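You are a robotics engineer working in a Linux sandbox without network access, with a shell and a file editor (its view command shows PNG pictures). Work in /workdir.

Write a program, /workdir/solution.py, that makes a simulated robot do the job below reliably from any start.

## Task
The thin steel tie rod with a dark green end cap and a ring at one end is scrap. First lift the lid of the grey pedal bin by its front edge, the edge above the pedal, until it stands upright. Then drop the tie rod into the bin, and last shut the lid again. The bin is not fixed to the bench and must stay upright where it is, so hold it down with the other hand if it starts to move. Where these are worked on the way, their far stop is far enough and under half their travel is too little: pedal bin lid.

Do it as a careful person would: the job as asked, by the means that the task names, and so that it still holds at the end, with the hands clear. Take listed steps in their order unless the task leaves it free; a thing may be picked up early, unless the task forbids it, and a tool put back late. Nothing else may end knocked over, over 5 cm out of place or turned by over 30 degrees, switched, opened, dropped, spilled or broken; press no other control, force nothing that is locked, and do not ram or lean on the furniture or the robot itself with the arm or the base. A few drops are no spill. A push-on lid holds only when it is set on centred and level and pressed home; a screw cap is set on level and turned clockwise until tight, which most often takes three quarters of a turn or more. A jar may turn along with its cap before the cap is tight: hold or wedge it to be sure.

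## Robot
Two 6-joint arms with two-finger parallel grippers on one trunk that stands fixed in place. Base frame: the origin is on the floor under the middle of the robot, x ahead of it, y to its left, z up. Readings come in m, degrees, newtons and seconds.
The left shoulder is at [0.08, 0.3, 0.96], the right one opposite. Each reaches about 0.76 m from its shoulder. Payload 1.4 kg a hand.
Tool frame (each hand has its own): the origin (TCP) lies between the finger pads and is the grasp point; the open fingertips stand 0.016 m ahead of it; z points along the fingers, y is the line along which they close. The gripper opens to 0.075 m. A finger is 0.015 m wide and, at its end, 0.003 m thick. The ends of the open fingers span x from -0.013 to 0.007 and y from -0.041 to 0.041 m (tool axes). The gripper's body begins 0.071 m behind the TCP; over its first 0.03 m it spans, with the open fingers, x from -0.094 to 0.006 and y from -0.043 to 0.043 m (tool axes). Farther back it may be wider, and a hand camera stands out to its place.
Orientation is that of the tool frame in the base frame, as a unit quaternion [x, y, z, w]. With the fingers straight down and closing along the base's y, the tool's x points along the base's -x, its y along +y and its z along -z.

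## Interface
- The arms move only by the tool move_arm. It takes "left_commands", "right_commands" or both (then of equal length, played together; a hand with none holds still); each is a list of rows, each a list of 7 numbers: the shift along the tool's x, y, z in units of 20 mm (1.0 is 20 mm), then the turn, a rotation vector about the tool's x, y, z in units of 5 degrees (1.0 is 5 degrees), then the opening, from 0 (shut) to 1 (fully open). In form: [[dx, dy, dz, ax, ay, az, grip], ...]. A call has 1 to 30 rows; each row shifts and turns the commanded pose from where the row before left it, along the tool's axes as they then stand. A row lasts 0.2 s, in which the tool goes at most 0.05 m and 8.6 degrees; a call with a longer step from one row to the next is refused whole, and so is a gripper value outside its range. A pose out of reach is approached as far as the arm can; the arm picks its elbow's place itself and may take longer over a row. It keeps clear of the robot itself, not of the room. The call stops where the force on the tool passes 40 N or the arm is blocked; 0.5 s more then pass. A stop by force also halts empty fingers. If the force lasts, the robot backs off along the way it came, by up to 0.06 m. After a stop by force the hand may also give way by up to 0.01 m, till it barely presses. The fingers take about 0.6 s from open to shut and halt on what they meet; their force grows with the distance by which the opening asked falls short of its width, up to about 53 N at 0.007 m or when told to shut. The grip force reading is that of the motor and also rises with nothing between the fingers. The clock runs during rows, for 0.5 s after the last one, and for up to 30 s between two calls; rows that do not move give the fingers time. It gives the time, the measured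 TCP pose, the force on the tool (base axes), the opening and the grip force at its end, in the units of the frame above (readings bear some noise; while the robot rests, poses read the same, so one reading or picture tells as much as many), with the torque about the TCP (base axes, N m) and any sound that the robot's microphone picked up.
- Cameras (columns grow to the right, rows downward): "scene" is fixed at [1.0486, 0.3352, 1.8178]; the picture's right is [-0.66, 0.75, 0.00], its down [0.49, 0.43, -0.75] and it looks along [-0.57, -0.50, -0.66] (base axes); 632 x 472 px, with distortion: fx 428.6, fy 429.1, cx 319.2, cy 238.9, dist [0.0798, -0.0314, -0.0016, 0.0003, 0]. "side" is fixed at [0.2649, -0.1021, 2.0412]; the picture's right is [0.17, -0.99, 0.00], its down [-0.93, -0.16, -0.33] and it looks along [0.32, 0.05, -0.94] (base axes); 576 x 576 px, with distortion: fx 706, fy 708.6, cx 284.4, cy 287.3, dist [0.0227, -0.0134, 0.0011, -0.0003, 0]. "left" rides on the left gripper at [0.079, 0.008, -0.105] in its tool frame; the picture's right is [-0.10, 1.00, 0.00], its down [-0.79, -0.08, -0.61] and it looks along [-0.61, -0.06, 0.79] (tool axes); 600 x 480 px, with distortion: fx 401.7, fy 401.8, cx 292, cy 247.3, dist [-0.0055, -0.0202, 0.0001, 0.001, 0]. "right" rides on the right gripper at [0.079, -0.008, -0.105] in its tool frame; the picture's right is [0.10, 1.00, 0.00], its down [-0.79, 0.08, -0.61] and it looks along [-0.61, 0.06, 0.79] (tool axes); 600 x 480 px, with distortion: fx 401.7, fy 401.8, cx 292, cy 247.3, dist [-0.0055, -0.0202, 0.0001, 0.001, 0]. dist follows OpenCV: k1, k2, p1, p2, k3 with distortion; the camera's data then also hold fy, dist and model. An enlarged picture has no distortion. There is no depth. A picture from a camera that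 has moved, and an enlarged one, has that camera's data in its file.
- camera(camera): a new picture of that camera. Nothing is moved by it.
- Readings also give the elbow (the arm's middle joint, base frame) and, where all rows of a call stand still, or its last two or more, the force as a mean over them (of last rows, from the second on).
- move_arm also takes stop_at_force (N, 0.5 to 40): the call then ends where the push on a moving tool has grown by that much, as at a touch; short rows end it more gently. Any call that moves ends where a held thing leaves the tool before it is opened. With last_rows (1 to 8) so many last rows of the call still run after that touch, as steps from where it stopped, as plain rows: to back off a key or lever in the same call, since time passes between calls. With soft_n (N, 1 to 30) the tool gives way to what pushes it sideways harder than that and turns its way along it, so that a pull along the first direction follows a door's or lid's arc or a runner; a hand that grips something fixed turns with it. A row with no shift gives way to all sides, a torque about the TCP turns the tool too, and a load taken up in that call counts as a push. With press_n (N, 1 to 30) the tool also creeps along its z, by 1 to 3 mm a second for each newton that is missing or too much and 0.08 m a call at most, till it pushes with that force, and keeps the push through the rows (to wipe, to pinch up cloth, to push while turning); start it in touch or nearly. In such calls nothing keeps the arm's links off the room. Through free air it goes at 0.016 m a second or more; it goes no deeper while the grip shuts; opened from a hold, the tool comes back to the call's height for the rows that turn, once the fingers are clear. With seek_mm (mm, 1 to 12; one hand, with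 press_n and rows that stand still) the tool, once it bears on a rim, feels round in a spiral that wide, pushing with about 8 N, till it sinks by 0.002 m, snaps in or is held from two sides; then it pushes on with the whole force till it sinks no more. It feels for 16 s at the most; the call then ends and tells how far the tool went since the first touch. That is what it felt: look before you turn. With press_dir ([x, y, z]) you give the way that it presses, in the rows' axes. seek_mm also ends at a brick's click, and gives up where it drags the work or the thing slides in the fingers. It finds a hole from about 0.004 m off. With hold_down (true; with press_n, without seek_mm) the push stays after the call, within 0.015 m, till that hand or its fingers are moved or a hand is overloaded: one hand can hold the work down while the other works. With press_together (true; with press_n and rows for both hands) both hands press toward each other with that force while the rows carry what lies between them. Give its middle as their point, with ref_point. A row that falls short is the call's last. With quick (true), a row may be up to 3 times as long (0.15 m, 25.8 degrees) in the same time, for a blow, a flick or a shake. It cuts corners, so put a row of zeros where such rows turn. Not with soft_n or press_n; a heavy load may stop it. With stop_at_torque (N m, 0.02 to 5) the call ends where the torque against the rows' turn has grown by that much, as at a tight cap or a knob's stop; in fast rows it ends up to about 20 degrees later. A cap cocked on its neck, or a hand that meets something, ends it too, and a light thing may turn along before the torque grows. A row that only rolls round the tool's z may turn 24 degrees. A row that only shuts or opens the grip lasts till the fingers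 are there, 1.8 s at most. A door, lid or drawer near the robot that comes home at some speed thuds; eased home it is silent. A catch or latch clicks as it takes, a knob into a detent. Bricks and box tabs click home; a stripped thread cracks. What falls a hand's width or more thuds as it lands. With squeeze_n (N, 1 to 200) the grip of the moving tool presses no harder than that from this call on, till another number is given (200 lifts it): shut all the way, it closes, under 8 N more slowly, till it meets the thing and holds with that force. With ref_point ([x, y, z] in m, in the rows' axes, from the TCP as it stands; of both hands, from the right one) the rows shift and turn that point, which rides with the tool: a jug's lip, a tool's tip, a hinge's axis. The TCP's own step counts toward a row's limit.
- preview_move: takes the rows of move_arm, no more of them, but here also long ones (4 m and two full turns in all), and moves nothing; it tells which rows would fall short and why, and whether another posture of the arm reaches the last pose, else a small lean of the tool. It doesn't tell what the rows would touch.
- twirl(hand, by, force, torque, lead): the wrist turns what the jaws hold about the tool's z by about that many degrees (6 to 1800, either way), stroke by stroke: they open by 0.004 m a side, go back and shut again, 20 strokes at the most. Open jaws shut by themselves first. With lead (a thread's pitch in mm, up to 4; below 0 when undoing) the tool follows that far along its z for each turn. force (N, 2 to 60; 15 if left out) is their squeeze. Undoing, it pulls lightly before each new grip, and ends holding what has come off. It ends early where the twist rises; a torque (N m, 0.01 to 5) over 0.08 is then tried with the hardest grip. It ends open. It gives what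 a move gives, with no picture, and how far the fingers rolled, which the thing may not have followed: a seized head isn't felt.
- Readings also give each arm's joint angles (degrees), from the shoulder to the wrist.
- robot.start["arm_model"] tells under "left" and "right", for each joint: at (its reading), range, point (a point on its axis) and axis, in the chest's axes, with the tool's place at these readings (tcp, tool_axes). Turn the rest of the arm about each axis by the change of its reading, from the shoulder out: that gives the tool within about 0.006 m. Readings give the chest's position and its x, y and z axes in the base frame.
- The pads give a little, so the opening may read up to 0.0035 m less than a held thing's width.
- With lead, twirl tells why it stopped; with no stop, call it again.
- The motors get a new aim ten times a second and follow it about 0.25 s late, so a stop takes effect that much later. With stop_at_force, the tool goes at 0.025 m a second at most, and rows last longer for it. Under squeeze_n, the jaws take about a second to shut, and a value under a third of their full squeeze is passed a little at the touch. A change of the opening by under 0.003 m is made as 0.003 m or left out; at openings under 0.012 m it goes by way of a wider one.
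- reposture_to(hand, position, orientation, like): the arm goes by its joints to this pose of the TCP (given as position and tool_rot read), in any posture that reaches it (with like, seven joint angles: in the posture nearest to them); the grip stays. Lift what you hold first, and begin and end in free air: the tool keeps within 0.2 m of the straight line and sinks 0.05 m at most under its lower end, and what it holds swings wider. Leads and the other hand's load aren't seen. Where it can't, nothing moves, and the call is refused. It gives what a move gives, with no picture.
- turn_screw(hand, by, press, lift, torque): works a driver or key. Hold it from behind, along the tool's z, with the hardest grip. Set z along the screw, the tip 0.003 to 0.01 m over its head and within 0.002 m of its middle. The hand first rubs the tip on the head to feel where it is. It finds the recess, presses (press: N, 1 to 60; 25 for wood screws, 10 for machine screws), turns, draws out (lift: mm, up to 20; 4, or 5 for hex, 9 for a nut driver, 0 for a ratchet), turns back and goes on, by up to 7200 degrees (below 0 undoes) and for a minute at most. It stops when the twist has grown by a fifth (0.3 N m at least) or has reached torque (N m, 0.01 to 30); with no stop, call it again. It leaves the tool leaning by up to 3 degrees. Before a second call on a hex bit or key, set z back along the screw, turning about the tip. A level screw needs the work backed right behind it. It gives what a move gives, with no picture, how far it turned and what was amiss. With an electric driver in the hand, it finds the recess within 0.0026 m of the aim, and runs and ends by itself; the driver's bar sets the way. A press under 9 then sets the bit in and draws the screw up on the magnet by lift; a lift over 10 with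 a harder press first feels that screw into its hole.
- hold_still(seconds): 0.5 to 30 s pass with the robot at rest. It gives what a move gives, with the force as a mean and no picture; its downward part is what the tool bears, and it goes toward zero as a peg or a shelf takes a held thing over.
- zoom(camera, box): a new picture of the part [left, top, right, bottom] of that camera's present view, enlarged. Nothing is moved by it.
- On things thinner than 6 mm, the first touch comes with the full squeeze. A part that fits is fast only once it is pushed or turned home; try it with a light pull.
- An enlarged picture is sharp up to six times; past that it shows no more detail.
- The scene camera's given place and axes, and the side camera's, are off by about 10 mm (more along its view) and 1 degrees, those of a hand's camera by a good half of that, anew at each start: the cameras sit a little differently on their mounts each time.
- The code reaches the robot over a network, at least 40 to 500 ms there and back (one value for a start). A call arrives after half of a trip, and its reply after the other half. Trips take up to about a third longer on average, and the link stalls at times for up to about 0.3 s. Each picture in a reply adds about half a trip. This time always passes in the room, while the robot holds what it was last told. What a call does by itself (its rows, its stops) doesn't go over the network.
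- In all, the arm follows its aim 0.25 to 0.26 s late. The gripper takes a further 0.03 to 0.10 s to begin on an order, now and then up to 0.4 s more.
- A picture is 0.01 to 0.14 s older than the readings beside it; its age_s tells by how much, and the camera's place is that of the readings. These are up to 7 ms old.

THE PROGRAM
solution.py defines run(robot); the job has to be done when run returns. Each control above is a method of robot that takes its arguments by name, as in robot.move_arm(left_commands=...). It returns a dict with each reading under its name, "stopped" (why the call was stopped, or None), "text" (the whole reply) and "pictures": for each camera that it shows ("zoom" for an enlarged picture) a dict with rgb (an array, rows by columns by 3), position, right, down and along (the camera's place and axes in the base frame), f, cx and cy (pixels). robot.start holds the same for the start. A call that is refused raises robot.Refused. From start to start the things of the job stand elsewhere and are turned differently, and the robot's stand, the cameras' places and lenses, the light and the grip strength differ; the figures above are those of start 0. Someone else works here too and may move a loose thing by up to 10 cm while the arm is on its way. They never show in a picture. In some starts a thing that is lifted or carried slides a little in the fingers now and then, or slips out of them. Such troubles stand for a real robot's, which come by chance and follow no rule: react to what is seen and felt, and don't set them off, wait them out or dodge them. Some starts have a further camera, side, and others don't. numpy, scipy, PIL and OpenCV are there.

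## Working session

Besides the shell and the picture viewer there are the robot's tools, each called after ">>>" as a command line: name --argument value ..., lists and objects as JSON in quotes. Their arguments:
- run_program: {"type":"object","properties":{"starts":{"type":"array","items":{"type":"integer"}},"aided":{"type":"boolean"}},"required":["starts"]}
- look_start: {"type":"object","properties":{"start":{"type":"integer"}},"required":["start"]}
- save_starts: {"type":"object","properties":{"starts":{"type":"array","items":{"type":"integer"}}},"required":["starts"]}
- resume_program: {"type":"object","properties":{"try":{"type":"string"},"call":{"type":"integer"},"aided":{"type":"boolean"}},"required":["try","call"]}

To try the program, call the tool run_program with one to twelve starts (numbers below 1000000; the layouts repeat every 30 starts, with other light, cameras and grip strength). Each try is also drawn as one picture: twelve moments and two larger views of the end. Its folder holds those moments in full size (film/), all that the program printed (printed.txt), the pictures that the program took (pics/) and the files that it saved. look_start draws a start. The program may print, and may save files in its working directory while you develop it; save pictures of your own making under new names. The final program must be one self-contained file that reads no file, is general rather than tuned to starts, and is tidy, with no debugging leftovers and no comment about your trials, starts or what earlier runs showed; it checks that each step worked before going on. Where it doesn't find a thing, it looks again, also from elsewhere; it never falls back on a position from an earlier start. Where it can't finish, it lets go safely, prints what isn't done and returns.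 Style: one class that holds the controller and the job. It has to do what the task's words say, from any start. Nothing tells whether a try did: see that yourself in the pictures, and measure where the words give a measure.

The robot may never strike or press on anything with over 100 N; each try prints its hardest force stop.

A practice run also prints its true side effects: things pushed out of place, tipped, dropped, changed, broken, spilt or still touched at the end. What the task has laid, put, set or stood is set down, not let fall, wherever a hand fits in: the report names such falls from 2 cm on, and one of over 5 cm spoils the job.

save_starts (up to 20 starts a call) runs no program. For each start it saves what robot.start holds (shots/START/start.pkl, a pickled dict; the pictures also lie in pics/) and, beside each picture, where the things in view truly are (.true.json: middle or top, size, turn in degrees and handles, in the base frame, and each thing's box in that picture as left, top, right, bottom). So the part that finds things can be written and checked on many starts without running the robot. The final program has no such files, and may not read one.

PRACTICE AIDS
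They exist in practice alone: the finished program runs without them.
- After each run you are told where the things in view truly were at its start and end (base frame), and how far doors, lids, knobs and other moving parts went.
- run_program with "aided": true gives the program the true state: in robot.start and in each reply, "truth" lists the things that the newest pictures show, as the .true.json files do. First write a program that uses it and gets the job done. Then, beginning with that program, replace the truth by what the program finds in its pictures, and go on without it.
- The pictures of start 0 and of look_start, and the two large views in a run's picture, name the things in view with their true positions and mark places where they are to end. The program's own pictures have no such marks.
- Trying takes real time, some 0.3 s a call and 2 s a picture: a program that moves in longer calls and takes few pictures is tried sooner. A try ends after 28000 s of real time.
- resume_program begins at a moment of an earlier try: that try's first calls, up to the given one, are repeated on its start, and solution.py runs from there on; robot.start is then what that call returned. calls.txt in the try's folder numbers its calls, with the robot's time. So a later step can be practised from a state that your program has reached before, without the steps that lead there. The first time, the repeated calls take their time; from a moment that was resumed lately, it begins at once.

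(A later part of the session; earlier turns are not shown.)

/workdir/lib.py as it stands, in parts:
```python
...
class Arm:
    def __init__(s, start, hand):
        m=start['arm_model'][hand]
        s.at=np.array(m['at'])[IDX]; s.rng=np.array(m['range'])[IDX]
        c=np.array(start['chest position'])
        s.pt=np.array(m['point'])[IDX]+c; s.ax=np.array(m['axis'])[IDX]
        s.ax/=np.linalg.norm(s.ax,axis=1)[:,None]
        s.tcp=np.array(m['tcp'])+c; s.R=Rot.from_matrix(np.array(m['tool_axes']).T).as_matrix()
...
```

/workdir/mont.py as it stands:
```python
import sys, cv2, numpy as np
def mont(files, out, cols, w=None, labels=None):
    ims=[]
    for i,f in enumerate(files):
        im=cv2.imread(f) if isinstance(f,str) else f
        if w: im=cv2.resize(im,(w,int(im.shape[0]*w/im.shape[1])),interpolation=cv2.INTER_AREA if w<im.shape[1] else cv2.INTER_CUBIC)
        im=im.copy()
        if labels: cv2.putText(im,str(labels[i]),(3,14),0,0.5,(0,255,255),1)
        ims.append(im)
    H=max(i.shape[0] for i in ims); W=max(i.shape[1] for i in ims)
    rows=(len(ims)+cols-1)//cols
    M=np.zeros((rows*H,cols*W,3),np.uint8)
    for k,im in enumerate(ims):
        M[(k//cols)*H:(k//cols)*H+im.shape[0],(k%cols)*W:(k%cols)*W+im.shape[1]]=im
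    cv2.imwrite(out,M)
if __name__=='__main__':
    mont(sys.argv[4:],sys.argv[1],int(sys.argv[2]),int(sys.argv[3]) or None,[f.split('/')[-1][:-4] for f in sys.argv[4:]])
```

>>> run_program --starts '[1,2,3,5,7,12,14,17]' --aided true

```text
start 1: the program ran to its end; ended at 36 s after 34 calls; force stops 0; side effects: none; picture: runs/005_start1/film.png
truly, at the start (base frame, m): pedal bin lid middle [0.55, -0.149, 1.113], turned to -0.0 degrees (shut 0.0, open 94.0); handle tie rod middle [0.522, 0.093, 0.764], turned -90.0 degrees; pedal bin middle [0.55, -0.15, 0.922], turned -180.0 degrees; tie rod end cap middle [0.495, 0.093, 0.764], slid to 0.0002 (shut 0.0, open 0.08); pedal middle [0.55, 0.0, 0.789], turned to -0.0 degrees (shut 0.0, open 6.0); wok handle middle [0.772, 0.38, 0.811], turned -74.0 degrees; eye bolt middle [0.739, -0.238, 0.77], turned -90.0 degrees
truly, at the end (base frame, m): pedal bin lid middle [0.55, -0.291, 1.225], turned to 90.8 degrees (shut 0.0, open 94.0); handle tie rod middle [0.522, 0.093, 0.764], turned -90.0 degrees; pedal bin middle [0.55, -0.15, 0.922], turned -180.0 degrees; tie rod end cap middle [0.495, 0.093, 0.764], slid to 0.0002 (shut 0.0, open 0.08); pedal middle [0.55, 0.0, 0.789], turned to -0.0 degrees (shut 0.0, open 6.0); patterned rag middle [0.781, -0.022, 0.752], its own corners [[0.713, -0.036, 0.755], [0.72, 0.0, 0.753], [0.844, -0.009, 0.753], [0.838, -0.045, 0.755]], 41% lying open; speckled wok middle [0.837, 0.148, 0.794], turned -74.0 degrees; screwdriver middle [0.842, 0.178, 0.773], turned 6.0 degrees; nut middle [0.867, -0.025, 0.757], turned -60.0 degrees; wok handle middle [0.772, 0.38, 0.811], turned -74.0 degrees; nut middle [0.867, -0.036, 0.758], turned -76.0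 degrees; eye bolt middle [0.757, -0.205, 0.77], turned -90.0 degrees; screw middle [0.872, -0.031, 0.762], turned -91.0 degrees; thin round grip middle [0.815, -0.155, 0.791], turned -90.0 degrees; screw middle [0.873, -0.048, 0.757], turned 122.0 degrees; screw middle [0.875, -0.047, 0.762], turned 108.0 degrees
truly, parts that move: pedal bin lid turns from 0 (shut) to 94 (open) degrees: -0 at the start, -0 to 90.8 on the way, 90.8 at the end; tie rod end cap slides from 0 (shut) to 80 (open) mm: 0.2 at the start, 0.2 to 0.2 on the way, 0.2 at the end; pedal turns from 0 (shut) to 6 (open) degrees: -0 at the start, -0 to -0 on the way, -0 at the end
0.005 0.005

start 2: the program ran to its end; ended at 40 s after 35 calls; force stops 0; side effects: none; picture: runs/005_start2/film.png
truly, at the start (base frame, m): pedal bin lid middle [0.6, -0.149, 1.113], turned to -0.0 degrees (shut 0.0, open 94.0); handle tie rod middle [0.572, 0.093, 0.764], turned -90.0 degrees; pedal bin middle [0.6, -0.15, 0.922], turned -180.0 degrees; tie rod end cap middle [0.545, 0.093, 0.764], slid to 0.0002 (shut 0.0, open 0.08); pedal middle [0.6, 0.0, 0.789], turned to -0.0 degrees (shut 0.0, open 6.0); eye bolt middle [0.789, -0.238, 0.77], turned -90.0 degrees; eye bolt middle [0.78, -0.155, 0.791], turned -90.0 degrees; wok handle middle [0.822, 0.38, 0.811], turned -74.0 degrees; eye bolt middle [0.801, -0.138, 0.77], turned -90.0 degrees
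truly, at the end (base frame, m): pedal bin lid middle [0.6, -0.291, 1.225], turned to 90.7 degrees (shut 0.0, open 94.0); handle tie rod middle [0.572, 0.093, 0.764], turned -90.0 degrees; pedal bin middle [0.6, -0.15, 0.922], turned -180.0 degrees; tie rod end cap middle [0.545, 0.093, 0.764], slid to 0.0002 (shut 0.0, open 0.08); pedal middle [0.6, 0.0, 0.789], turned to -0.0 degrees (shut 0.0, open 6.0); patterned rag middle [0.831, -0.022, 0.752], its own corners [[0.763, -0.036, 0.755], [0.77, 0.0, 0.753], [0.894, -0.009, 0.753], [0.888, -0.045, 0.755]], 41% lying open; speckled wok middle [0.887, 0.148, 0.794], turned -74.0 degrees; eye bolt middle [0.78, -0.155, 0.791], turned -90.0 degrees; eye bolt middle [0.801, -0.138, 0.77], turned -90.0 degrees; screwdriver middle [0.892, 0.178, 0.773], turned 6.0 degrees; wok handle middle [0.822, 0.38, 0.811], turned -74.0 degrees; nut middle [0.917, -0.025, 0.757], turned -60.0 degrees; nut middle [0.917, -0.036, 0.758], turned -76.0 degrees; screw middle [0.922, -0.031, 0.762], turned -91.0 degrees; nut middle [0.917, -0.047, 0.756], turned -87.0 degrees; nut middle [0.917, -0.056, 0.757], turned -74.0 degrees
truly, parts that move: pedal bin lid turns from 0 (shut) to 94 (open) degrees: -0 at the start, -0 to 90.7 on the way, 90.7 at the end; tie rod end cap slides from 0 (shut) to 80 (open) mm: 0.2 at the start, 0.2 to 0.2 on the way, 0.2 at the end; pedal turns from 0 (shut) to 6 (open) degrees: -0 at the start, -0 to -0 on the way, -0 at the end
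0.0065 0.0061

start 3: the program ran to its end; ended at 39 s after 35 calls; force stops 0; side effects: none; picture: runs/005_start3/film.png
truly, at the start (base frame, m): pedal bin lid middle [0.6, -0.199, 1.113], turned to -0.0 degrees (shut 0.0, open 94.0); handle tie rod middle [0.572, 0.043, 0.764], turned -90.0 degrees; pedal bin middle [0.6, -0.2, 0.922], turned -180.0 degrees; tie rod end cap middle [0.545, 0.043, 0.764], slid to 0.0002 (shut 0.0, open 0.08); pedal middle [0.6, -0.05, 0.789], turned to -0.0 degrees (shut 0.0, open 6.0); wok handle middle [0.822, 0.33, 0.811], turned -74.0 degrees
truly, at the end (base frame, m): pedal bin lid middle [0.6, -0.337, 1.225], turned to 88.8 degrees (shut 0.0, open 94.0); handle tie rod middle [0.572, 0.043, 0.764], turned -90.0 degrees; pedal bin middle [0.6, -0.2, 0.922], turned -180.0 degrees; tie rod end cap middle [0.545, 0.043, 0.764], slid to 0.0002 (shut 0.0, open 0.08); pedal middle [0.6, -0.05, 0.789], turned to -0.0 degrees (shut 0.0, open 6.0); patterned rag middle [0.831, -0.072, 0.752], its own corners [[0.763, -0.086, 0.755], [0.77, -0.05, 0.753], [0.894, -0.059, 0.753], [0.888, -0.095, 0.755]], 41% lying open; speckled wok middle [0.887, 0.098, 0.794], turned -74.0 degrees; screwdriver middle [0.892, 0.128, 0.773], turned 6.0 degrees; nut middle [0.917, -0.075, 0.757], turned -60.0 degrees; wok handle middle [0.822, 0.33, 0.811], turned -74.0 degrees; nut middle [0.917, -0.086, 0.758], turned -76.0 degrees; screw middle [0.922, -0.081, 0.762], turned -91.0 degrees; thin round grip middle [0.865, -0.205, 0.791], turned -90.0 degrees; nut middle [0.917, -0.106, 0.757], turned -74.0 degrees; nut middle [0.913, -0.117, 0.757], turned -71.0 degrees; screw middle [0.923, -0.098, 0.757], turned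 122.0 degrees
truly, parts that move: pedal bin lid turns from 0 (shut) to 94 (open) degrees: -0 at the start, -0 to 88.8 on the way, 88.8 at the end; tie rod end cap slides from 0 (shut) to 80 (open) mm: 0.2 at the start, 0.2 to 0.2 on the way, 0.2 at the end; pedal turns from 0 (shut) to 6 (open) degrees: -0 at the start, -0 to -0 on the way, -0 at the end
0.005 0.005 IK err 6.833281203670463 [28.892  71.122  13.7536 83.7024 95.4232 28.4071]

start 5: the program ran to its end; ended at 38 s after 34 calls; force stops 0; side effects: none; picture: runs/005_start5/film.png
truly, at the start (base frame, m): pedal bin lid middle [0.6, -0.149, 1.113], turned to -0.0 degrees (shut 0.0, open 94.0); handle tie rod middle [0.572, 0.093, 0.764], turned -90.0 degrees; pedal bin middle [0.6, -0.15, 0.922], turned -180.0 degrees; tie rod end cap middle [0.545, 0.093, 0.764], slid to 0.0002 (shut 0.0, open 0.08); pedal middle [0.6, 0.0, 0.789], turned to -0.0 degrees (shut 0.0, open 6.0); eye bolt middle [0.789, -0.238, 0.77], turned -90.0 degrees; eye bolt middle [0.788, -0.188, 0.796], turned -90.0 degrees; eye bolt middle [0.78, -0.155, 0.791], turned -90.0 degrees; eye bolt middle [0.807, -0.205, 0.77], turned -90.0 degrees; wok handle middle [0.822, 0.38, 0.811], turned -74.0 degrees; eye bolt middle [0.801, -0.138, 0.77], turned -90.0 degrees
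truly, at the end (base frame, m): pedal bin lid middle [0.603, -0.291, 1.225], turned to 90.4 degrees (shut 0.0, open 94.0); handle tie rod middle [0.572, 0.093, 0.764], turned -90.0 degrees; pedal bin middle [0.601, -0.151, 0.922], turned -179.0 degrees; tie rod end cap middle [0.545, 0.093, 0.764], slid to 0.0002 (shut 0.0, open 0.08); pedal middle [0.6, -0.001, 0.789], turned to -0.0 degrees (shut 0.0, open 6.0); patterned rag middle [0.831, -0.022, 0.752], its own corners [[0.763, -0.036, 0.755], [0.77, 0.0, 0.753], [0.894, -0.009, 0.753], [0.888, -0.045, 0.755]], 41% lying open; eye bolt middle [0.78, -0.155, 0.791], turned -90.0 degrees; speckled wok middle [0.887, 0.148, 0.794], turned -74.0 degrees; eye bolt middle [0.801, -0.138, 0.77], turned -90.0 degrees; screwdriver middle [0.892, 0.178, 0.773], turned 6.0 degrees; eye bolt middle [0.788, -0.188, 0.796], turned -90.0 degrees; nut middle [0.917, -0.025, 0.757], turned -60.0 degrees; wok handle middle [0.822, 0.38, 0.811], turned -74.0 degrees; nut middle [0.917, -0.036, 0.758], turned -76.0 degrees; eye bolt middle [0.807, -0.205, 0.77], turned -90.0 degrees; screw middle [0.922, -0.031, 0.762], turned -91.0 degrees
truly, parts that move: pedal bin lid turns from 0 (shut) to 94 (open) degrees: -0 at the start, -0 to 90.4 on the way, 90.4 at the end; tie rod end cap slides from 0 (shut) to 80 (open) mm: 0.2 at the start, 0.2 to 0.2 on the way, 0.2 at the end; pedal turns from 0 (shut) to 6 (open) degrees: -0 at the start, -0 to -0 on the way, -0 at the end
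0.005 0.005

start 7: the program ran to its end; ended at 38 s after 34 calls; force stops 0; side effects: none; picture: runs/005_start7/film.png
truly, at the start (base frame, m): pedal bin lid middle [0.55, -0.149, 1.113], turned to -0.0 degrees (shut 0.0, open 94.0); handle tie rod middle [0.522, 0.093, 0.764], turned -90.0 degrees; pedal bin middle [0.55, -0.15, 0.922], turned -180.0 degrees; tie rod end cap middle [0.495, 0.093, 0.764], slid to 0.0002 (shut 0.0, open 0.08); pedal middle [0.55, 0.0, 0.789], turned to -0.0 degrees (shut 0.0, open 6.0); wok handle middle [0.772, 0.38, 0.811], turned -74.0 degrees; eye bolt middle [0.739, -0.238, 0.77], turned -90.0 degrees
truly, at the end (base frame, m): pedal bin lid middle [0.553, -0.29, 1.225], turned to 89.5 degrees (shut 0.0, open 94.0); handle tie rod middle [0.522, 0.093, 0.764], turned -90.0 degrees; pedal bin middle [0.551, -0.152, 0.922], turned -179.0 degrees; tie rod end cap middle [0.495, 0.093, 0.764], slid to 0.0002 (shut 0.0, open 0.08); pedal middle [0.548, -0.002, 0.789], turned to -0.0 degrees (shut 0.0, open 6.0); patterned rag middle [0.781, -0.022, 0.752], its own corners [[0.713, -0.036, 0.755], [0.72, 0.0, 0.753], [0.844, -0.009, 0.753], [0.838, -0.045, 0.755]], 41% lying open; speckled wok middle [0.837, 0.148, 0.794], turned -74.0 degrees; eye bolt middle [0.73, -0.155, 0.791], turned -90.0 degrees; eye bolt middle [0.751, -0.138, 0.77], turned -90.0 degrees; screwdriver middle [0.842, 0.178, 0.773], turned 6.0 degrees; eye bolt middle [0.738, -0.188, 0.796], turned -90.0 degrees; wok handle middle [0.772, 0.38, 0.811], turned -74.0 degrees; nut middle [0.867, -0.025, 0.757], turned -60.0 degrees; nut middle [0.867, -0.036, 0.758], turned -76.0 degrees; screw middle [0.872, -0.031, 0.762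], turned -91.0 degrees; screw middle [0.873, -0.048, 0.757], turned 122.0 degrees
truly, parts that move: pedal bin lid turns from 0 (shut) to 94 (open) degrees: -0 at the start, -0 to 89.5 on the way, 89.5 at the end; tie rod end cap slides from 0 (shut) to 80 (open) mm: 0.2 at the start, 0.2 to 0.2 on the way, 0.2 at the end; pedal turns from 0 (shut) to 6 (open) degrees: -0 at the start, -0 to -0 on the way, -0 at the end
0.0048 0.005

start 12: the program ran to its end; ended at 39 s after 34 calls; force stops 0; side effects: none; picture: runs/005_start12/film.png
truly, at the start (base frame, m): pedal bin lid middle [0.6, -0.199, 1.113], turned to -0.0 degrees (shut 0.0, open 94.0); handle tie rod middle [0.572, 0.043, 0.764], turned -90.0 degrees; pedal bin middle [0.6, -0.2, 0.922], turned -180.0 degrees; tie rod end cap middle [0.545, 0.043, 0.764], slid to 0.0002 (shut 0.0, open 0.08); pedal middle [0.6, -0.05, 0.789], turned to -0.0 degrees (shut 0.0, open 6.0); wok handle middle [0.822, 0.33, 0.811], turned -74.0 degrees
truly, at the end (base frame, m): pedal bin lid middle [0.6, -0.343, 1.225], turned to 91.5 degrees (shut 0.0, open 94.0); handle tie rod middle [0.572, 0.043, 0.764], turned -90.0 degrees; pedal bin middle [0.6, -0.2, 0.922], turned 180.0 degrees; tie rod end cap middle [0.545, 0.043, 0.764], slid to 0.0002 (shut 0.0, open 0.08); pedal middle [0.6, -0.05, 0.789], turned to -0.0 degrees (shut 0.0, open 6.0); patterned rag middle [0.831, -0.072, 0.752], its own corners [[0.763, -0.086, 0.755], [0.77, -0.05, 0.753], [0.894, -0.059, 0.753], [0.888, -0.095, 0.755]], 41% lying open; speckled wok middle [0.887, 0.098, 0.794], turned -74.0 degrees; eye bolt middle [0.78, -0.205, 0.791], turned -90.0 degrees; eye bolt middle [0.801, -0.188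, 0.77], turned -90.0 degrees; screwdriver middle [0.892, 0.128, 0.773], turned 6.0 degrees; eye bolt middle [0.788, -0.238, 0.796], turned -90.0 degrees; wok handle middle [0.822, 0.33, 0.811], turned -74.0 degrees; screw middle [0.922, -0.081, 0.762], turned -91.0 degrees; nut middle [0.917, -0.097, 0.756], turned -87.0 degrees; screw middle [0.923, -0.098, 0.757], turned 122.0 degrees; thin round grip middle [0.865, -0.205, 0.791], turned -90.0 degrees
truly, parts that move: pedal bin lid turns from 0 (shut) to 94 (open) degrees: -0 at the start, -0 to 91.5 on the way, 91.5 at the end; tie rod end cap slides from 0 (shut) to 80 (open) mm: 0.2 at the start, 0.2 to 0.2 on the way, 0.2 at the end; pedal turns from 0 (shut) to 6 (open) degrees: -0 at the start, -0 to -0 on the way, -0 at the end
0.0054 0.0051 IK err 6.831669169285991 [28.8755 71.1339 13.7333 83.7043 95.4179 28.3982]

start 14: the program ran to its end; ended at 38 s after 34 calls; force stops 0; side effects: none; picture: runs/005_start14/film.png
truly, at the start (base frame, m): pedal bin lid middle [0.6, -0.149, 1.113], turned to -0.0 degrees (shut 0.0, open 94.0); handle tie rod middle [0.572, 0.093, 0.764], turned -90.0 degrees; pedal bin middle [0.6, -0.15, 0.922], turned -180.0 degrees; tie rod end cap middle [0.545, 0.093, 0.764], slid to 0.0002 (shut 0.0, open 0.08); pedal middle [0.6, 0.0, 0.789], turned to -0.0 degrees (shut 0.0, open 6.0); wok handle middle [0.822, 0.38, 0.811], turned -74.0 degrees
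truly, at the end (base frame, m): pedal bin lid middle [0.6, -0.29, 1.225], turned to 90.1 degrees (shut 0.0, open 94.0); handle tie rod middle [0.572, 0.093, 0.764], turned -90.0 degrees; pedal bin middle [0.6, -0.15, 0.922], turned -180.0 degrees; tie rod end cap middle [0.545, 0.093, 0.764], slid to 0.0002 (shut 0.0, open 0.08); pedal middle [0.6, 0.0, 0.789], turned to -0.0 degrees (shut 0.0, open 6.0); patterned rag middle [0.831, -0.022, 0.752], its own corners [[0.763, -0.036, 0.755], [0.77, 0.0, 0.753], [0.894, -0.009, 0.753], [0.888, -0.045, 0.755]], 41% lying open; speckled wok middle [0.887, 0.148, 0.794], turned -74.0 degrees; screwdriver middle [0.892, 0.178, 0.773], turned 6.0 degrees; wok handle middle [0.822, 0.38, 0.811], turned -74.0 degrees; nut middle [0.917, -0.025, 0.757], turned -60.0 degrees; nut middle [0.917, -0.036, 0.758], turned -76.0 degrees; screw middle [0.922, -0.031, 0.762], turned -91.0 degrees; thin round grip middle [0.865, -0.155, 0.791], turned -90.0 degrees; screw middle [0.923, -0.048, 0.757], turned 122.0 degrees; screw middle [0.925, -0.047, 0.762], turned 108.0 degrees; screw middle [0.933, -0.03, 0.762], turned 154.0 degrees
truly, parts that move: pedal bin lid turns from 0 (shut) to 94 (open) degrees: -0 at the start, -0 to 90.1 on the way, 90.1 at the end; tie rod end cap slides from 0 (shut) to 80 (open) mm: 0.2 at the start, 0.2 to 0.2 on the way, 0.2 at the end; pedal turns from 0 (shut) to 6 (open) degrees: -0 at the start, -0 to -0 on the way, -0 at the end
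0.0049 0.0049

start 17: the program ran to its end; ended at 37 s after 34 calls; force stops 0; side effects: none; picture: runs/005_start17/film.png
truly, at the start (base frame, m): pedal bin lid middle [0.6, -0.149, 1.113], turned to -0.0 degrees (shut 0.0, open 94.0); handle tie rod middle [0.572, 0.093, 0.764], turned -90.0 degrees; pedal bin middle [0.6, -0.15, 0.922], turned -180.0 degrees; tie rod end cap middle [0.545, 0.093, 0.764], slid to 0.0002 (shut 0.0, open 0.08); pedal middle [0.6, 0.0, 0.789], turned to -0.0 degrees (shut 0.0, open 6.0); eye bolt middle [0.789, -0.238, 0.77], turned -90.0 degrees; eye bolt middle [0.788, -0.188, 0.796], turned -90.0 degrees; eye bolt middle [0.78, -0.155, 0.791], turned -90.0 degrees; wok handle middle [0.822, 0.38, 0.811], turned -74.0 degrees; eye bolt middle [0.801, -0.138, 0.77], turned -90.0 degrees
truly, at the end (base frame, m): pedal bin lid middle [0.6, -0.291, 1.225], turned to 90.8 degrees (shut 0.0, open 94.0); handle tie rod middle [0.572, 0.093, 0.764], turned -90.0 degrees; pedal bin middle [0.6, -0.15, 0.922], turned -180.0 degrees; tie rod end cap middle [0.545, 0.093, 0.764], slid to 0.0002 (shut 0.0, open 0.08); pedal middle [0.6, 0.0, 0.789], turned to -0.0 degrees (shut 0.0, open 6.0); patterned rag middle [0.831, -0.022, 0.752], its own corners [[0.763, -0.036, 0.755], [0.77, 0.0, 0.753], [0.894, -0.009, 0.753], [0.888, -0.045, 0.755]], 41% lying open; eye bolt middle [0.78, -0.155, 0.791], turned -90.0 degrees; eye bolt middle [0.801, -0.138, 0.77], turned -90.0 degrees; speckled wok middle [0.887, 0.148, 0.794], turned -74.0 degrees; screwdriver middle [0.892, 0.178, 0.773], turned 6.0 degrees; eye bolt middle [0.788, -0.188, 0.796], turned -90.0 degrees; nut middle [0.917, -0.025, 0.757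], turned -60.0 degrees; wok handle middle [0.822, 0.38, 0.811], turned -74.0 degrees; thin round grip middle [0.865, -0.155, 0.791], turned -90.0 degrees; screw middle [0.923, -0.048, 0.757], turned 122.0 degrees; screw middle [0.925, -0.047, 0.762], turned 108.0 degrees
truly, parts that move: pedal bin lid turns from 0 (shut) to 94 (open) degrees: -0 at the start, -0 to 90.8 on the way, 90.8 at the end; tie rod end cap slides from 0 (shut) to 80 (open) mm: 0.2 at the start, 0.2 to 0.2 on the way, 0.2 at the end; pedal turns from 0 (shut) to 6 (open) degrees: -0 at the start, -0 to -0 on the way, -0 at the end
0.005 0.0049
```

```bash
cd /workdir; mkdir -p data; for s in 1 2 3 5 7 12 14 17; do cp runs/005_start$s/data.pkl data/$s.pkl; done; python3 - <<'E'
import pickle, cv2
from mont import mont
D=pickle.load(open('data/12.pkl','rb'))
ks=['shut_scene','calib_right','far','mid','near','rodfar','rodnear','half_scene']
mont([D[k]['pic']['rgb'][...,::-1] for k in ks],'pics/a.png',4,440,ks)
E
```

```text
(no output)
```

View /workdir/pics/a.png

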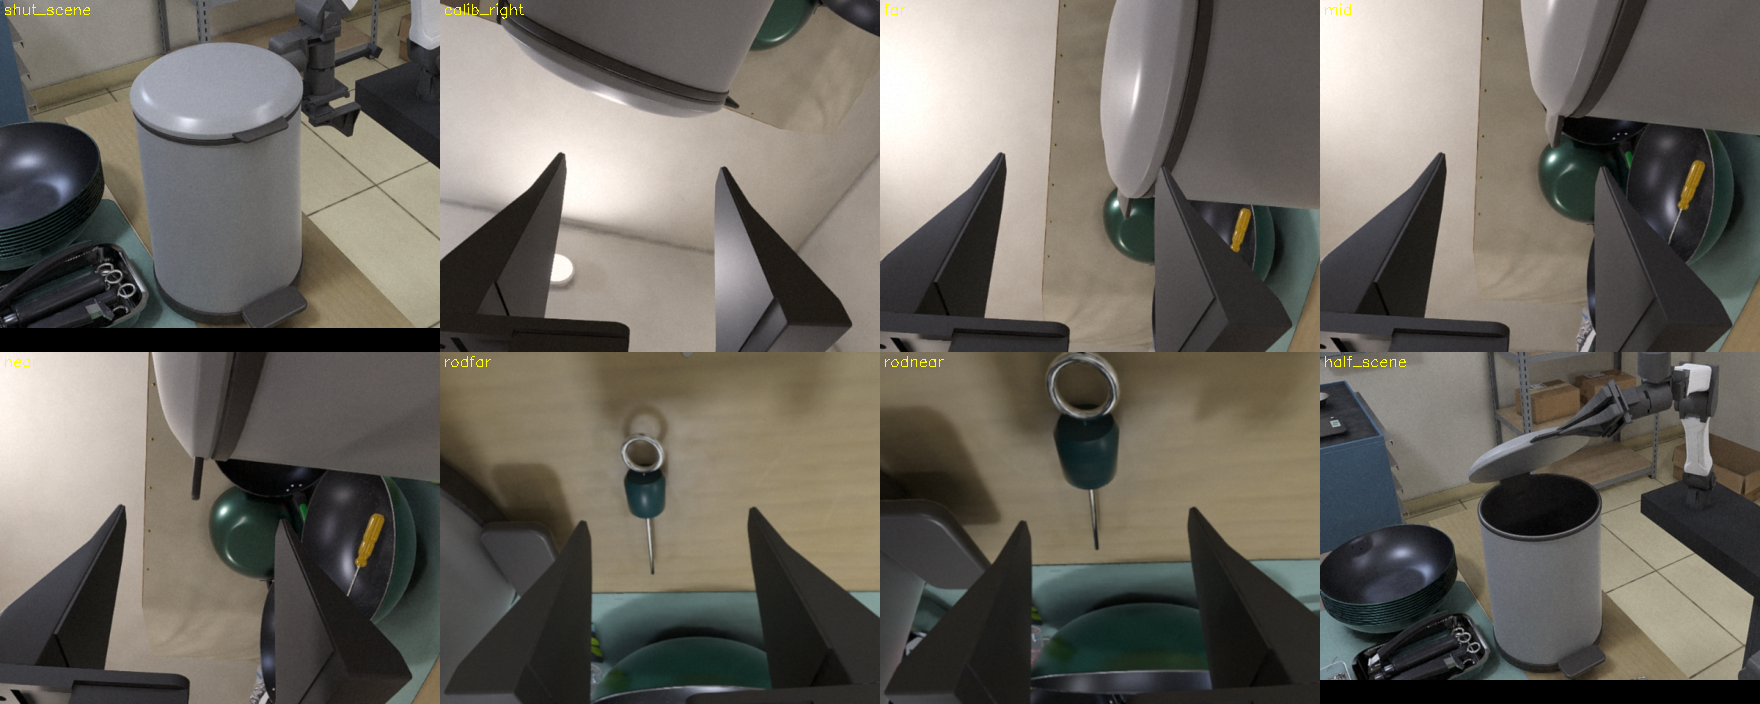

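```bash
cd /workdir; mkdir -p src; cat > src/vision.py <<'E'
def unit(v):
    v = np.asarray(v, float)
    return v / np.linalg.norm(v, axis=-1, keepdims=True)


def turn(axis, degrees):
    return Rotation.from_rotvec(unit(axis) * np.radians(degrees)).as_matrix()


def pose(position=(0, 0, 0), axes=np.eye(3)):
    matrix = np.eye(4)
    matrix[:3, :3], matrix[:3, 3] = axes, position
    return matrix


def carry(matrix, points):
    return np.asarray(points, float) @ matrix[:3, :3].T + matrix[:3, 3]


def circle(radius, height, count=96):
    a = np.linspace(0, 2 * np.pi, count + 1)
    return np.c_[radius * np.cos(a), radius * np.sin(a), np.full(count + 1, height)]


def convex(points):
    """A convex solid: its corners and the planes of its faces."""
    points = np.asarray(points, float)
    hull = ConvexHull(points)
    return points[hull.vertices], np.unique(hull.equations.round(5), axis=0)


def lathed(profile, count=72):
    return convex(np.vstack([circle(r, z, count) for r, z in profile]))


def slab(half_width, y0, y1, z0, z1, corner):
    return convex(np.vstack([circle(corner, z, 16) + [x, y, 0] for z in (z0, z1)
                             for x in (corner - half_width, half_width - corner) for y in (y0 + corner, y1 - corner)]))


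def make_view(picture, mount=np.eye(4)):
    """An undistorted picture with its camera; mount corrects the camera's given place."""
    rgb = np.ascontiguousarray(picture["rgb"])
    lens = np.array([[picture["f"], 0, picture["cx"]], [0, picture.get("fy", picture["f"]), picture["cy"]], [0, 0, 1]])
    if picture.get("dist") is not None:
        size = rgb.shape[1::-1]
        maps = cv2.initUndistortRectifyMap(lens, np.asarray(picture["dist"], float), None, lens, size, cv2.CV_32FC1)
        rgb = cv2.remap(rgb, *maps, cv2.INTER_LINEAR, borderMode=cv2.BORDER_REPLICATE)
    axes = Rotation.from_matrix(np.c_[picture["right"], picture["down"], picture["along"]]).as_matrix()
    tone = np.log(cv2.GaussianBlur(rgb.astype(np.float32), (0, 0), 0.8) + 25)
    return {"rgb": rgb, "tone": tone, "lens": lens, "pose": pose(picture["position"], axes) @ mount, "masks": []}


def project(view, points):
    local = (np.asarray(points, float) - view["pose"][:3, 3]) @ view["pose"][:3, :3]
    depth = local[..., 2]
    return (local @ view["lens"].T)[..., :2] / np.maximum(depth, 1e-3)[..., None], depth


def sight(view, pixels):
    pixels = np.asarray(pixels, float)
    ones = np.ones(pixels.shape[:-1] + (1,))
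    return unit(np.concatenate([pixels, ones], -1) @ np.linalg.inv(view["lens"]).T @ view["pose"][:3, :3].T)


def within(view, pixels, margin=3):
    height, width = view["rgb"].shape[:2]
    return np.all((pixels >= margin) & (pixels <= [width - 1 - margin, height - 1 - margin]), axis=-1)


def sample(image, pixels):
    pixels = np.asarray(pixels, np.float32)
    return cv2.remap(image, pixels[..., 0], pixels[..., 1], cv2.INTER_LINEAR, borderMode=cv2.BORDER_REPLICATE)


def hidden(points, eye, solid, place):
    """Which points the solid hides from the eye."""
    inverse = np.linalg.inv(place)
    start = carry(inverse, points)
    way = carry(inverse, eye) - start
    planes = solid[1]
    height = start @ planes[:, :3].T + planes[:, 3] + 0.0007
    slope = way @ planes[:, :3].T
    cross = -height / np.where(np.abs(slope) < 1e-9, 1e-9, slope)
    enter = np.where(slope < 0, cross, 0).max(axis=1)
    leave = np.where(slope >= 0, cross, 1).min(axis=1)
    return np.maximum(enter, 0) < np.minimum(leave, 1)


def outline(view, parts, spacing=4.0):
    """Points along the visible edges of the parts, with their normals in the picture.

    A part is (name, shape, place, shade). Its shape is a convex solid, which gives its silhouette, or a line of
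    points. Shade is 1 or -1 where the edge is known to get lighter or darker along the normal, else 0."""
    found = []
    for index, (_, shape, place, shade) in enumerate(parts):
        is_solid = isinstance(shape, tuple)
        points = carry(place, shape[0] if is_solid else shape)
        pixels, depth = project(view, points)
        if is_solid:
            ahead = np.flatnonzero(depth > 0.01)
            if len(ahead) < 3:
                continue
            order = ahead[cv2.convexHull(pixels[ahead].astype(np.float32), returnPoints=False).ravel()]
            order = np.r_[order, order[0]]
            points, pixels, depth = points[order], pixels[order], depth[order]
        steps = np.diff(pixels, axis=0)
        near = within(view, pixels, -600) & (depth > 0.01)
        lengths = np.linalg.norm(steps, axis=1) * (near[1:] | near[:-1]) * (np.minimum(depth[1:], depth[:-1]) > 0.01)
        run = np.r_[0, np.cumsum(lengths)]
        at = np.arange(spacing / 2, run[-1], spacing)
        k = np.searchsorted(run, at) - 1
        t = (at - run[k]) / lengths[k]
        t = t * depth[k] / (t * depth[k] + (1 - t) * depth[k + 1])
        along = steps[k] / lengths[k, None]
        found.append(np.c_[points[k] + t[:, None] * (points[k + 1] - points[k]), along[:, 1], -along[:, 0],
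                           np.full(len(k), index), np.full(len(k), shade)])
    table = np.vstack(found) if found else np.zeros((0, 7))
    pixels, depth = project(view, table[:, :3])
    table = table[within(view, pixels) & (depth > 0.02)]
    for shape, place in [(part[1], part[2]) for part in parts if isinstance(part[1], tuple)] + view["masks"]:
        table = table[~hidden(table[:, :3], view["pose"][:3, 3], shape, place)]
    return {"points": table[:, :3], "pixels": project(view, table[:, :3])[0], "normals": table[:, 3:5],
            "names": np.array([part[0] for part in parts])[table[:, 5].astype(int)], "shade": table[:, 6]}


def edge_profiles(view, edges, reach):
    """How strong an edge there is, from 0 to 1, at each pixel step across the outline."""
    steps = np.arange(-reach - 1, reach + 2)
    normals = edges["normals"]
    across = edges["pixels"][:, None] + steps[None, :, None] * normals[:, None]
    sideways = normals[:, None, ::-1] * [1, -1]
    tones = sum(sample(view["tone"], across + shift * sideways) for shift in (-1.5, 0, 1.5)) / 3
    change = tones[:, 2:] - tones[:, :-2]
    light = change.mean(axis=2)
    size = np.sqrt(light ** 2 + 6 * change.var(axis=2))
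    size = np.where(edges["shade"][:, None] != 0, np.maximum(light * edges["shade"][:, None], 0), size)
    return size ** 2 / (size ** 2 + 0.08 ** 2), size


def match_edges(view, edges, spread):
    """For each outline point: the offset in pixels to the likeliest edge, and how much to trust it."""
    reach = int(np.ceil(2.5 * spread)) + 1
    strength, size = edge_profiles(view, edges, reach)
    peak = (size[:, 1:-1] >= size[:, :-2]) & (size[:, 1:-1] > size[:, 2:])
    steps = np.arange(1 - reach, reach)
    trust = strength[:, 1:-1] * peak * np.exp(-0.5 * (steps / spread) ** 2)
    best = (trust * size[:, 1:-1] ** 0.3).argmax(axis=1)
    rows = np.arange(len(best))
    a, b, c = (size[rows, best + i] for i in range(3))
    return steps[best] + np.clip(0.5 * (a - c) / np.minimum(a - 2 * b + c, -1e-6), -0.5, 0.5), trust[rows, best]
E
cat > dev.py <<'E'
import numpy as np, cv2, pickle, json
from scipy.spatial import ConvexHull
from scipy.spatial.transform import Rotation
from scipy.optimize import least_squares
from mont import mont
np.set_printoptions(precision=4,suppress=True,linewidth=200)
exec(open('/workdir/src/vision.py').read())
def tr(e,n):
    for t in e['truth']:
        if t['name']==n: return t
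def tool(e,h): return pose(e['read'][h+'_position'],Rotation.from_quat(e['read'][h+'_tool_rot']).as_matrix())
def draw(view,edges,k=2,trust=None):
    im=cv2.resize(view['rgb'][...,::-1],None,fx=k,fy=k,interpolation=cv2.INTER_CUBIC)
    for i,p in enumerate(edges['pixels']):
        cv2.circle(im,(int(round((p[0]+.5)*k-.5)),int(round((p[1]+.5)*k-.5))),1,(0,255,0) if trust is None or trust[i]>.3 else (0,0,255),-1)
    return im
STARTS=[1,2,3,5,7,12,14,17]
def load(s): return pickle.load(open(f'/workdir/data/{s}.pkl','rb'))
E
python3 - <<'E'
from dev import *
D=load(2)
a=cv2.resize(D['at']['pic']['rgb'][0:270,150:400,::-1],None,fx=3,fy=3,interpolation=cv2.INTER_CUBIC)
b=cv2.resize(D['up']['pic']['rgb'][0:270,150:400,::-1],None,fx=3,fy=3,interpolation=cv2.INTER_CUBIC)
mont([a,b],'pics/a.png',2)
E
```

```text
(no output)
```

View /workdir/pics/a.png

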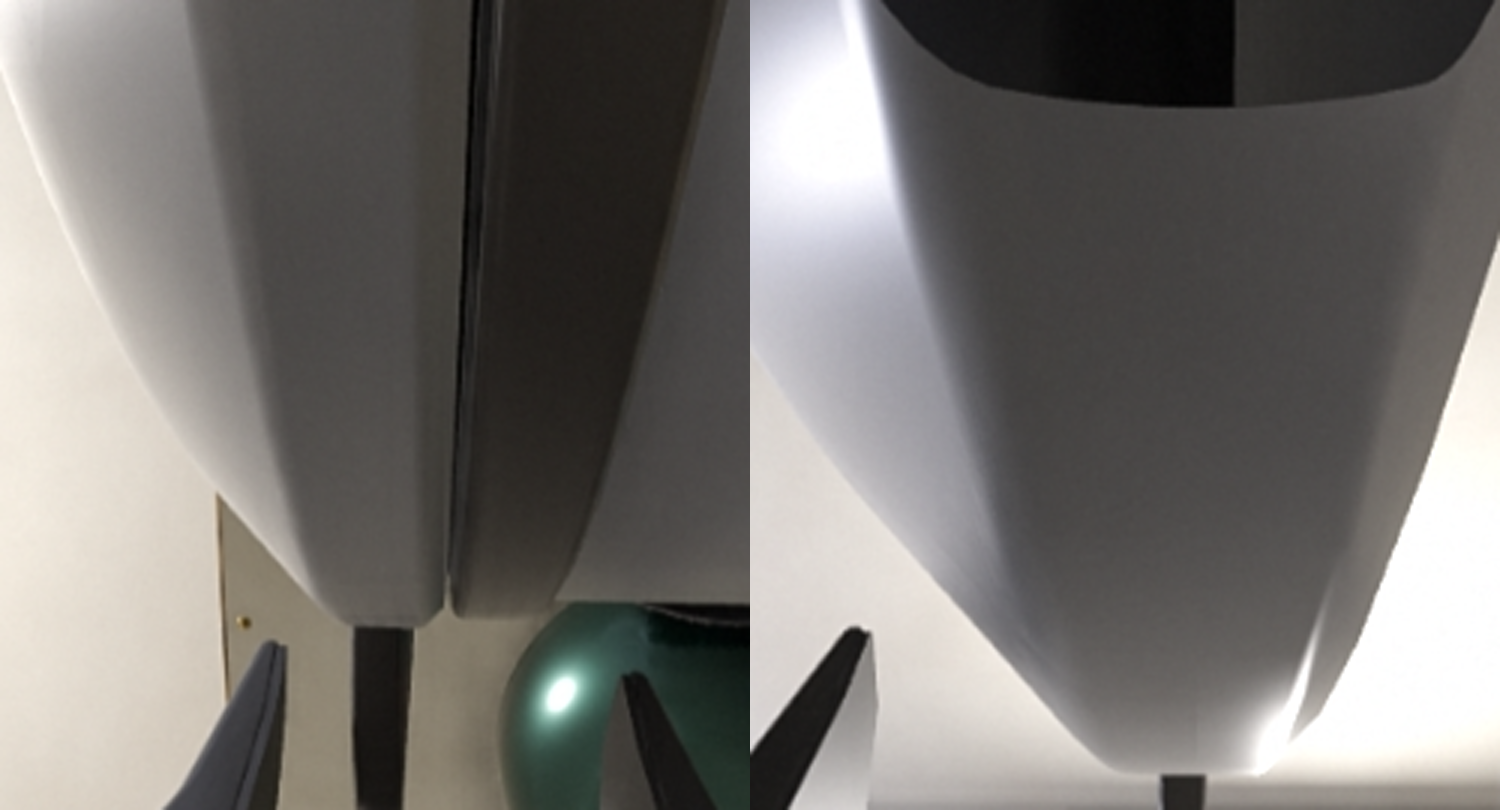

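```bash
cd /workdir; cat >> src/vision.py <<'E'


def nudge(place, centre, change):
    """The place after a shift and a turn about centre, given as six numbers."""
    axes = Rotation.from_rotvec(change[3:6]).as_matrix()
    return pose(centre - axes @ centre + change[:3], axes) @ place
E
cat > shape.py <<'E'
from dev import *
import sys
P0=dict(R=.1235,Rb=.125,Rf=.125,zf=.024,zb=.335,zt=.3455,Rl=.1262,l1=.0025,l2=.0115,d1=.0165,d2=.024,d3=.030,d4=.0335,tw=.04,ty=.147,t0=.348,t1=.354,tc=.007,pw=.047,py0=.127,py1=.176,pz0=.034,pz1=.044,pc=.012,hy=.125,hz=.349)
def model(p):
    zl=p['zt']+.0005
    return dict(body=lathed([(p['R'],.002),(p['R'],.344)]),foot=lathed([(p['Rf'],0.001),(p['Rf'],p['zf'])]),band=lathed([(p['Rb'],p['zb']+.001),(p['Rb'],p['zt']-.001)]),
     lid=lathed([(p['Rl']-.002,zl),(p['Rl'],zl+p['l1']),(p['Rl'],zl+p['l2']),(.119,zl+p['d1']),(.1,zl+p['d2']),(.065,zl+p['d3']),(.02,zl+p['d4'])]),
     tab=slab(p['tw'],.11,p['ty'],p['t0'],p['t1'],p['tc']),pedal=slab(p['pw'],p['py0'],p['py1'],p['pz0'],p['pz1'],p['pc']),
     c_band=circle(p['Rb']-.0003,p['zb']),c_foot=circle(p['Rf']-.0003,p['zf']),c_gap=circle(p['Rb'],p['zt']))
def parts(m,p,place,th):
    Q=turn([1,0,0],th); pv=np.array([0,-p['hy'],p['hz']]); lid=place@pose(pv-Q@pv,Q)
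    o=[('body',m['body'],place,0),('foot',m['foot'],place,0),('lid',m['lid'],lid,0),('tab',m['tab'],lid,0),('pedal',m['pedal'],place,0),('band',m['c_band'],place,0),('footl',m['c_foot'],place,0)]
    if th<3: o.append(('gap',m['c_gap'],place,0))
    return o
def jac(view,e,centre):
    P=e['points']; J=[]
    for k in range(6):
        d=np.zeros(6); d[k]=1e-5
        J.append(((project(view,carry(nudge(np.eye(4),centre,d),P))[0]-e['pixels'])*e['normals']).sum(1)/1e-5)
    return np.array(J).T
def fit(view,m,p,place,th,spreads,sp=.02,sr=.05,shift=40):
    centre=carry(place,[0,.1,.35]); tot=np.zeros(6)
    if shift:
        e=outline(view,parts(m,p,place,th)); S,_=edge_profiles(view,e,int(shift*1.5)); S=cv2.GaussianBlur(S.astype(np.float32),(0,0),sigmaX=2,sigmaY=.01)
        g=np.arange(-shift,shift+1,2); G=np.stack(np.meshgrid(g,g),-1).reshape(-1,2)
        o=np.rint(G@e['normals'].T).astype(int)+int(shift*1.5); b=G[S[np.arange(len(S)),o].mean(1).argmax()]
        dep=np.median(project(view,e['points'])[1]); d=np.r_[view['pose'][:3,:2]@b*dep/view['lens'][0,0],0,0,0]; place=nudge(place,centre,d); tot+=d
    for s in spreads:
        e=outline(view,parts(m,p,place,th)); off,w=match_edges(view,e,s); J=jac(view,e,centre+tot[:3])
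        L=np.diag([sp**-2]*3+[sr**-2]*3); ww=w/s**2*.2
        for _ in range(4):
            d=np.linalg.solve(J.T@(J*ww[:,None])+L,J.T@(ww*off)-L@tot); r=off-J@d; ww=w/(1+(r/(.5*s))**2)**2/s**2*.8
        place=nudge(place,centre+tot[:3],d); tot+=d
    e=outline(view,parts(m,p,place,th)); off,w=match_edges(view,e,spreads[-1])
    return place,e,off,w
if __name__=='__main__':
    p=dict(P0); m=model(p); ims=[]
    for s,k in((12,'shut_scene'),(2,'shut_side'),(12,'far'),(12,'near')):
        e=load(s)[k]; v=make_view(e['pic']); c=tr(e,'pedal bin')['centre']
        pl,ed,off,w=fit(v,m,p,pose([c[0],c[1],.75]),0,[10,8,6,4,3,2,1.5,1.5]); print(pl[:3,3],np.degrees(Rotation.from_matrix(pl[:3,:3]).as_rotvec()),w.mean())
        ims.append(draw(v,ed,2,w))
    mont(ims,'pics/a.png',2,900)
E
time python3 shape.py
```

```text
[ 0.5937 -0.2007  0.7419] [-0.0932  0.245  -0.738 ] 0.6871651345176302
[ 0.5987 -0.1525  0.7318] [-0.1871  0.6776 -0.3793] 0.7397059207151246
[ 0.62   -0.1896  0.768 ] [ 0.1955 -3.2972  0.6504] 0.5941993540040995
[ 0.5917 -0.1945  0.7631] [ 0.3814 -0.609  -0.2855] 0.600730727385759
real	0m0.913s
user	0m1.406s
sys	0m0.103s
```

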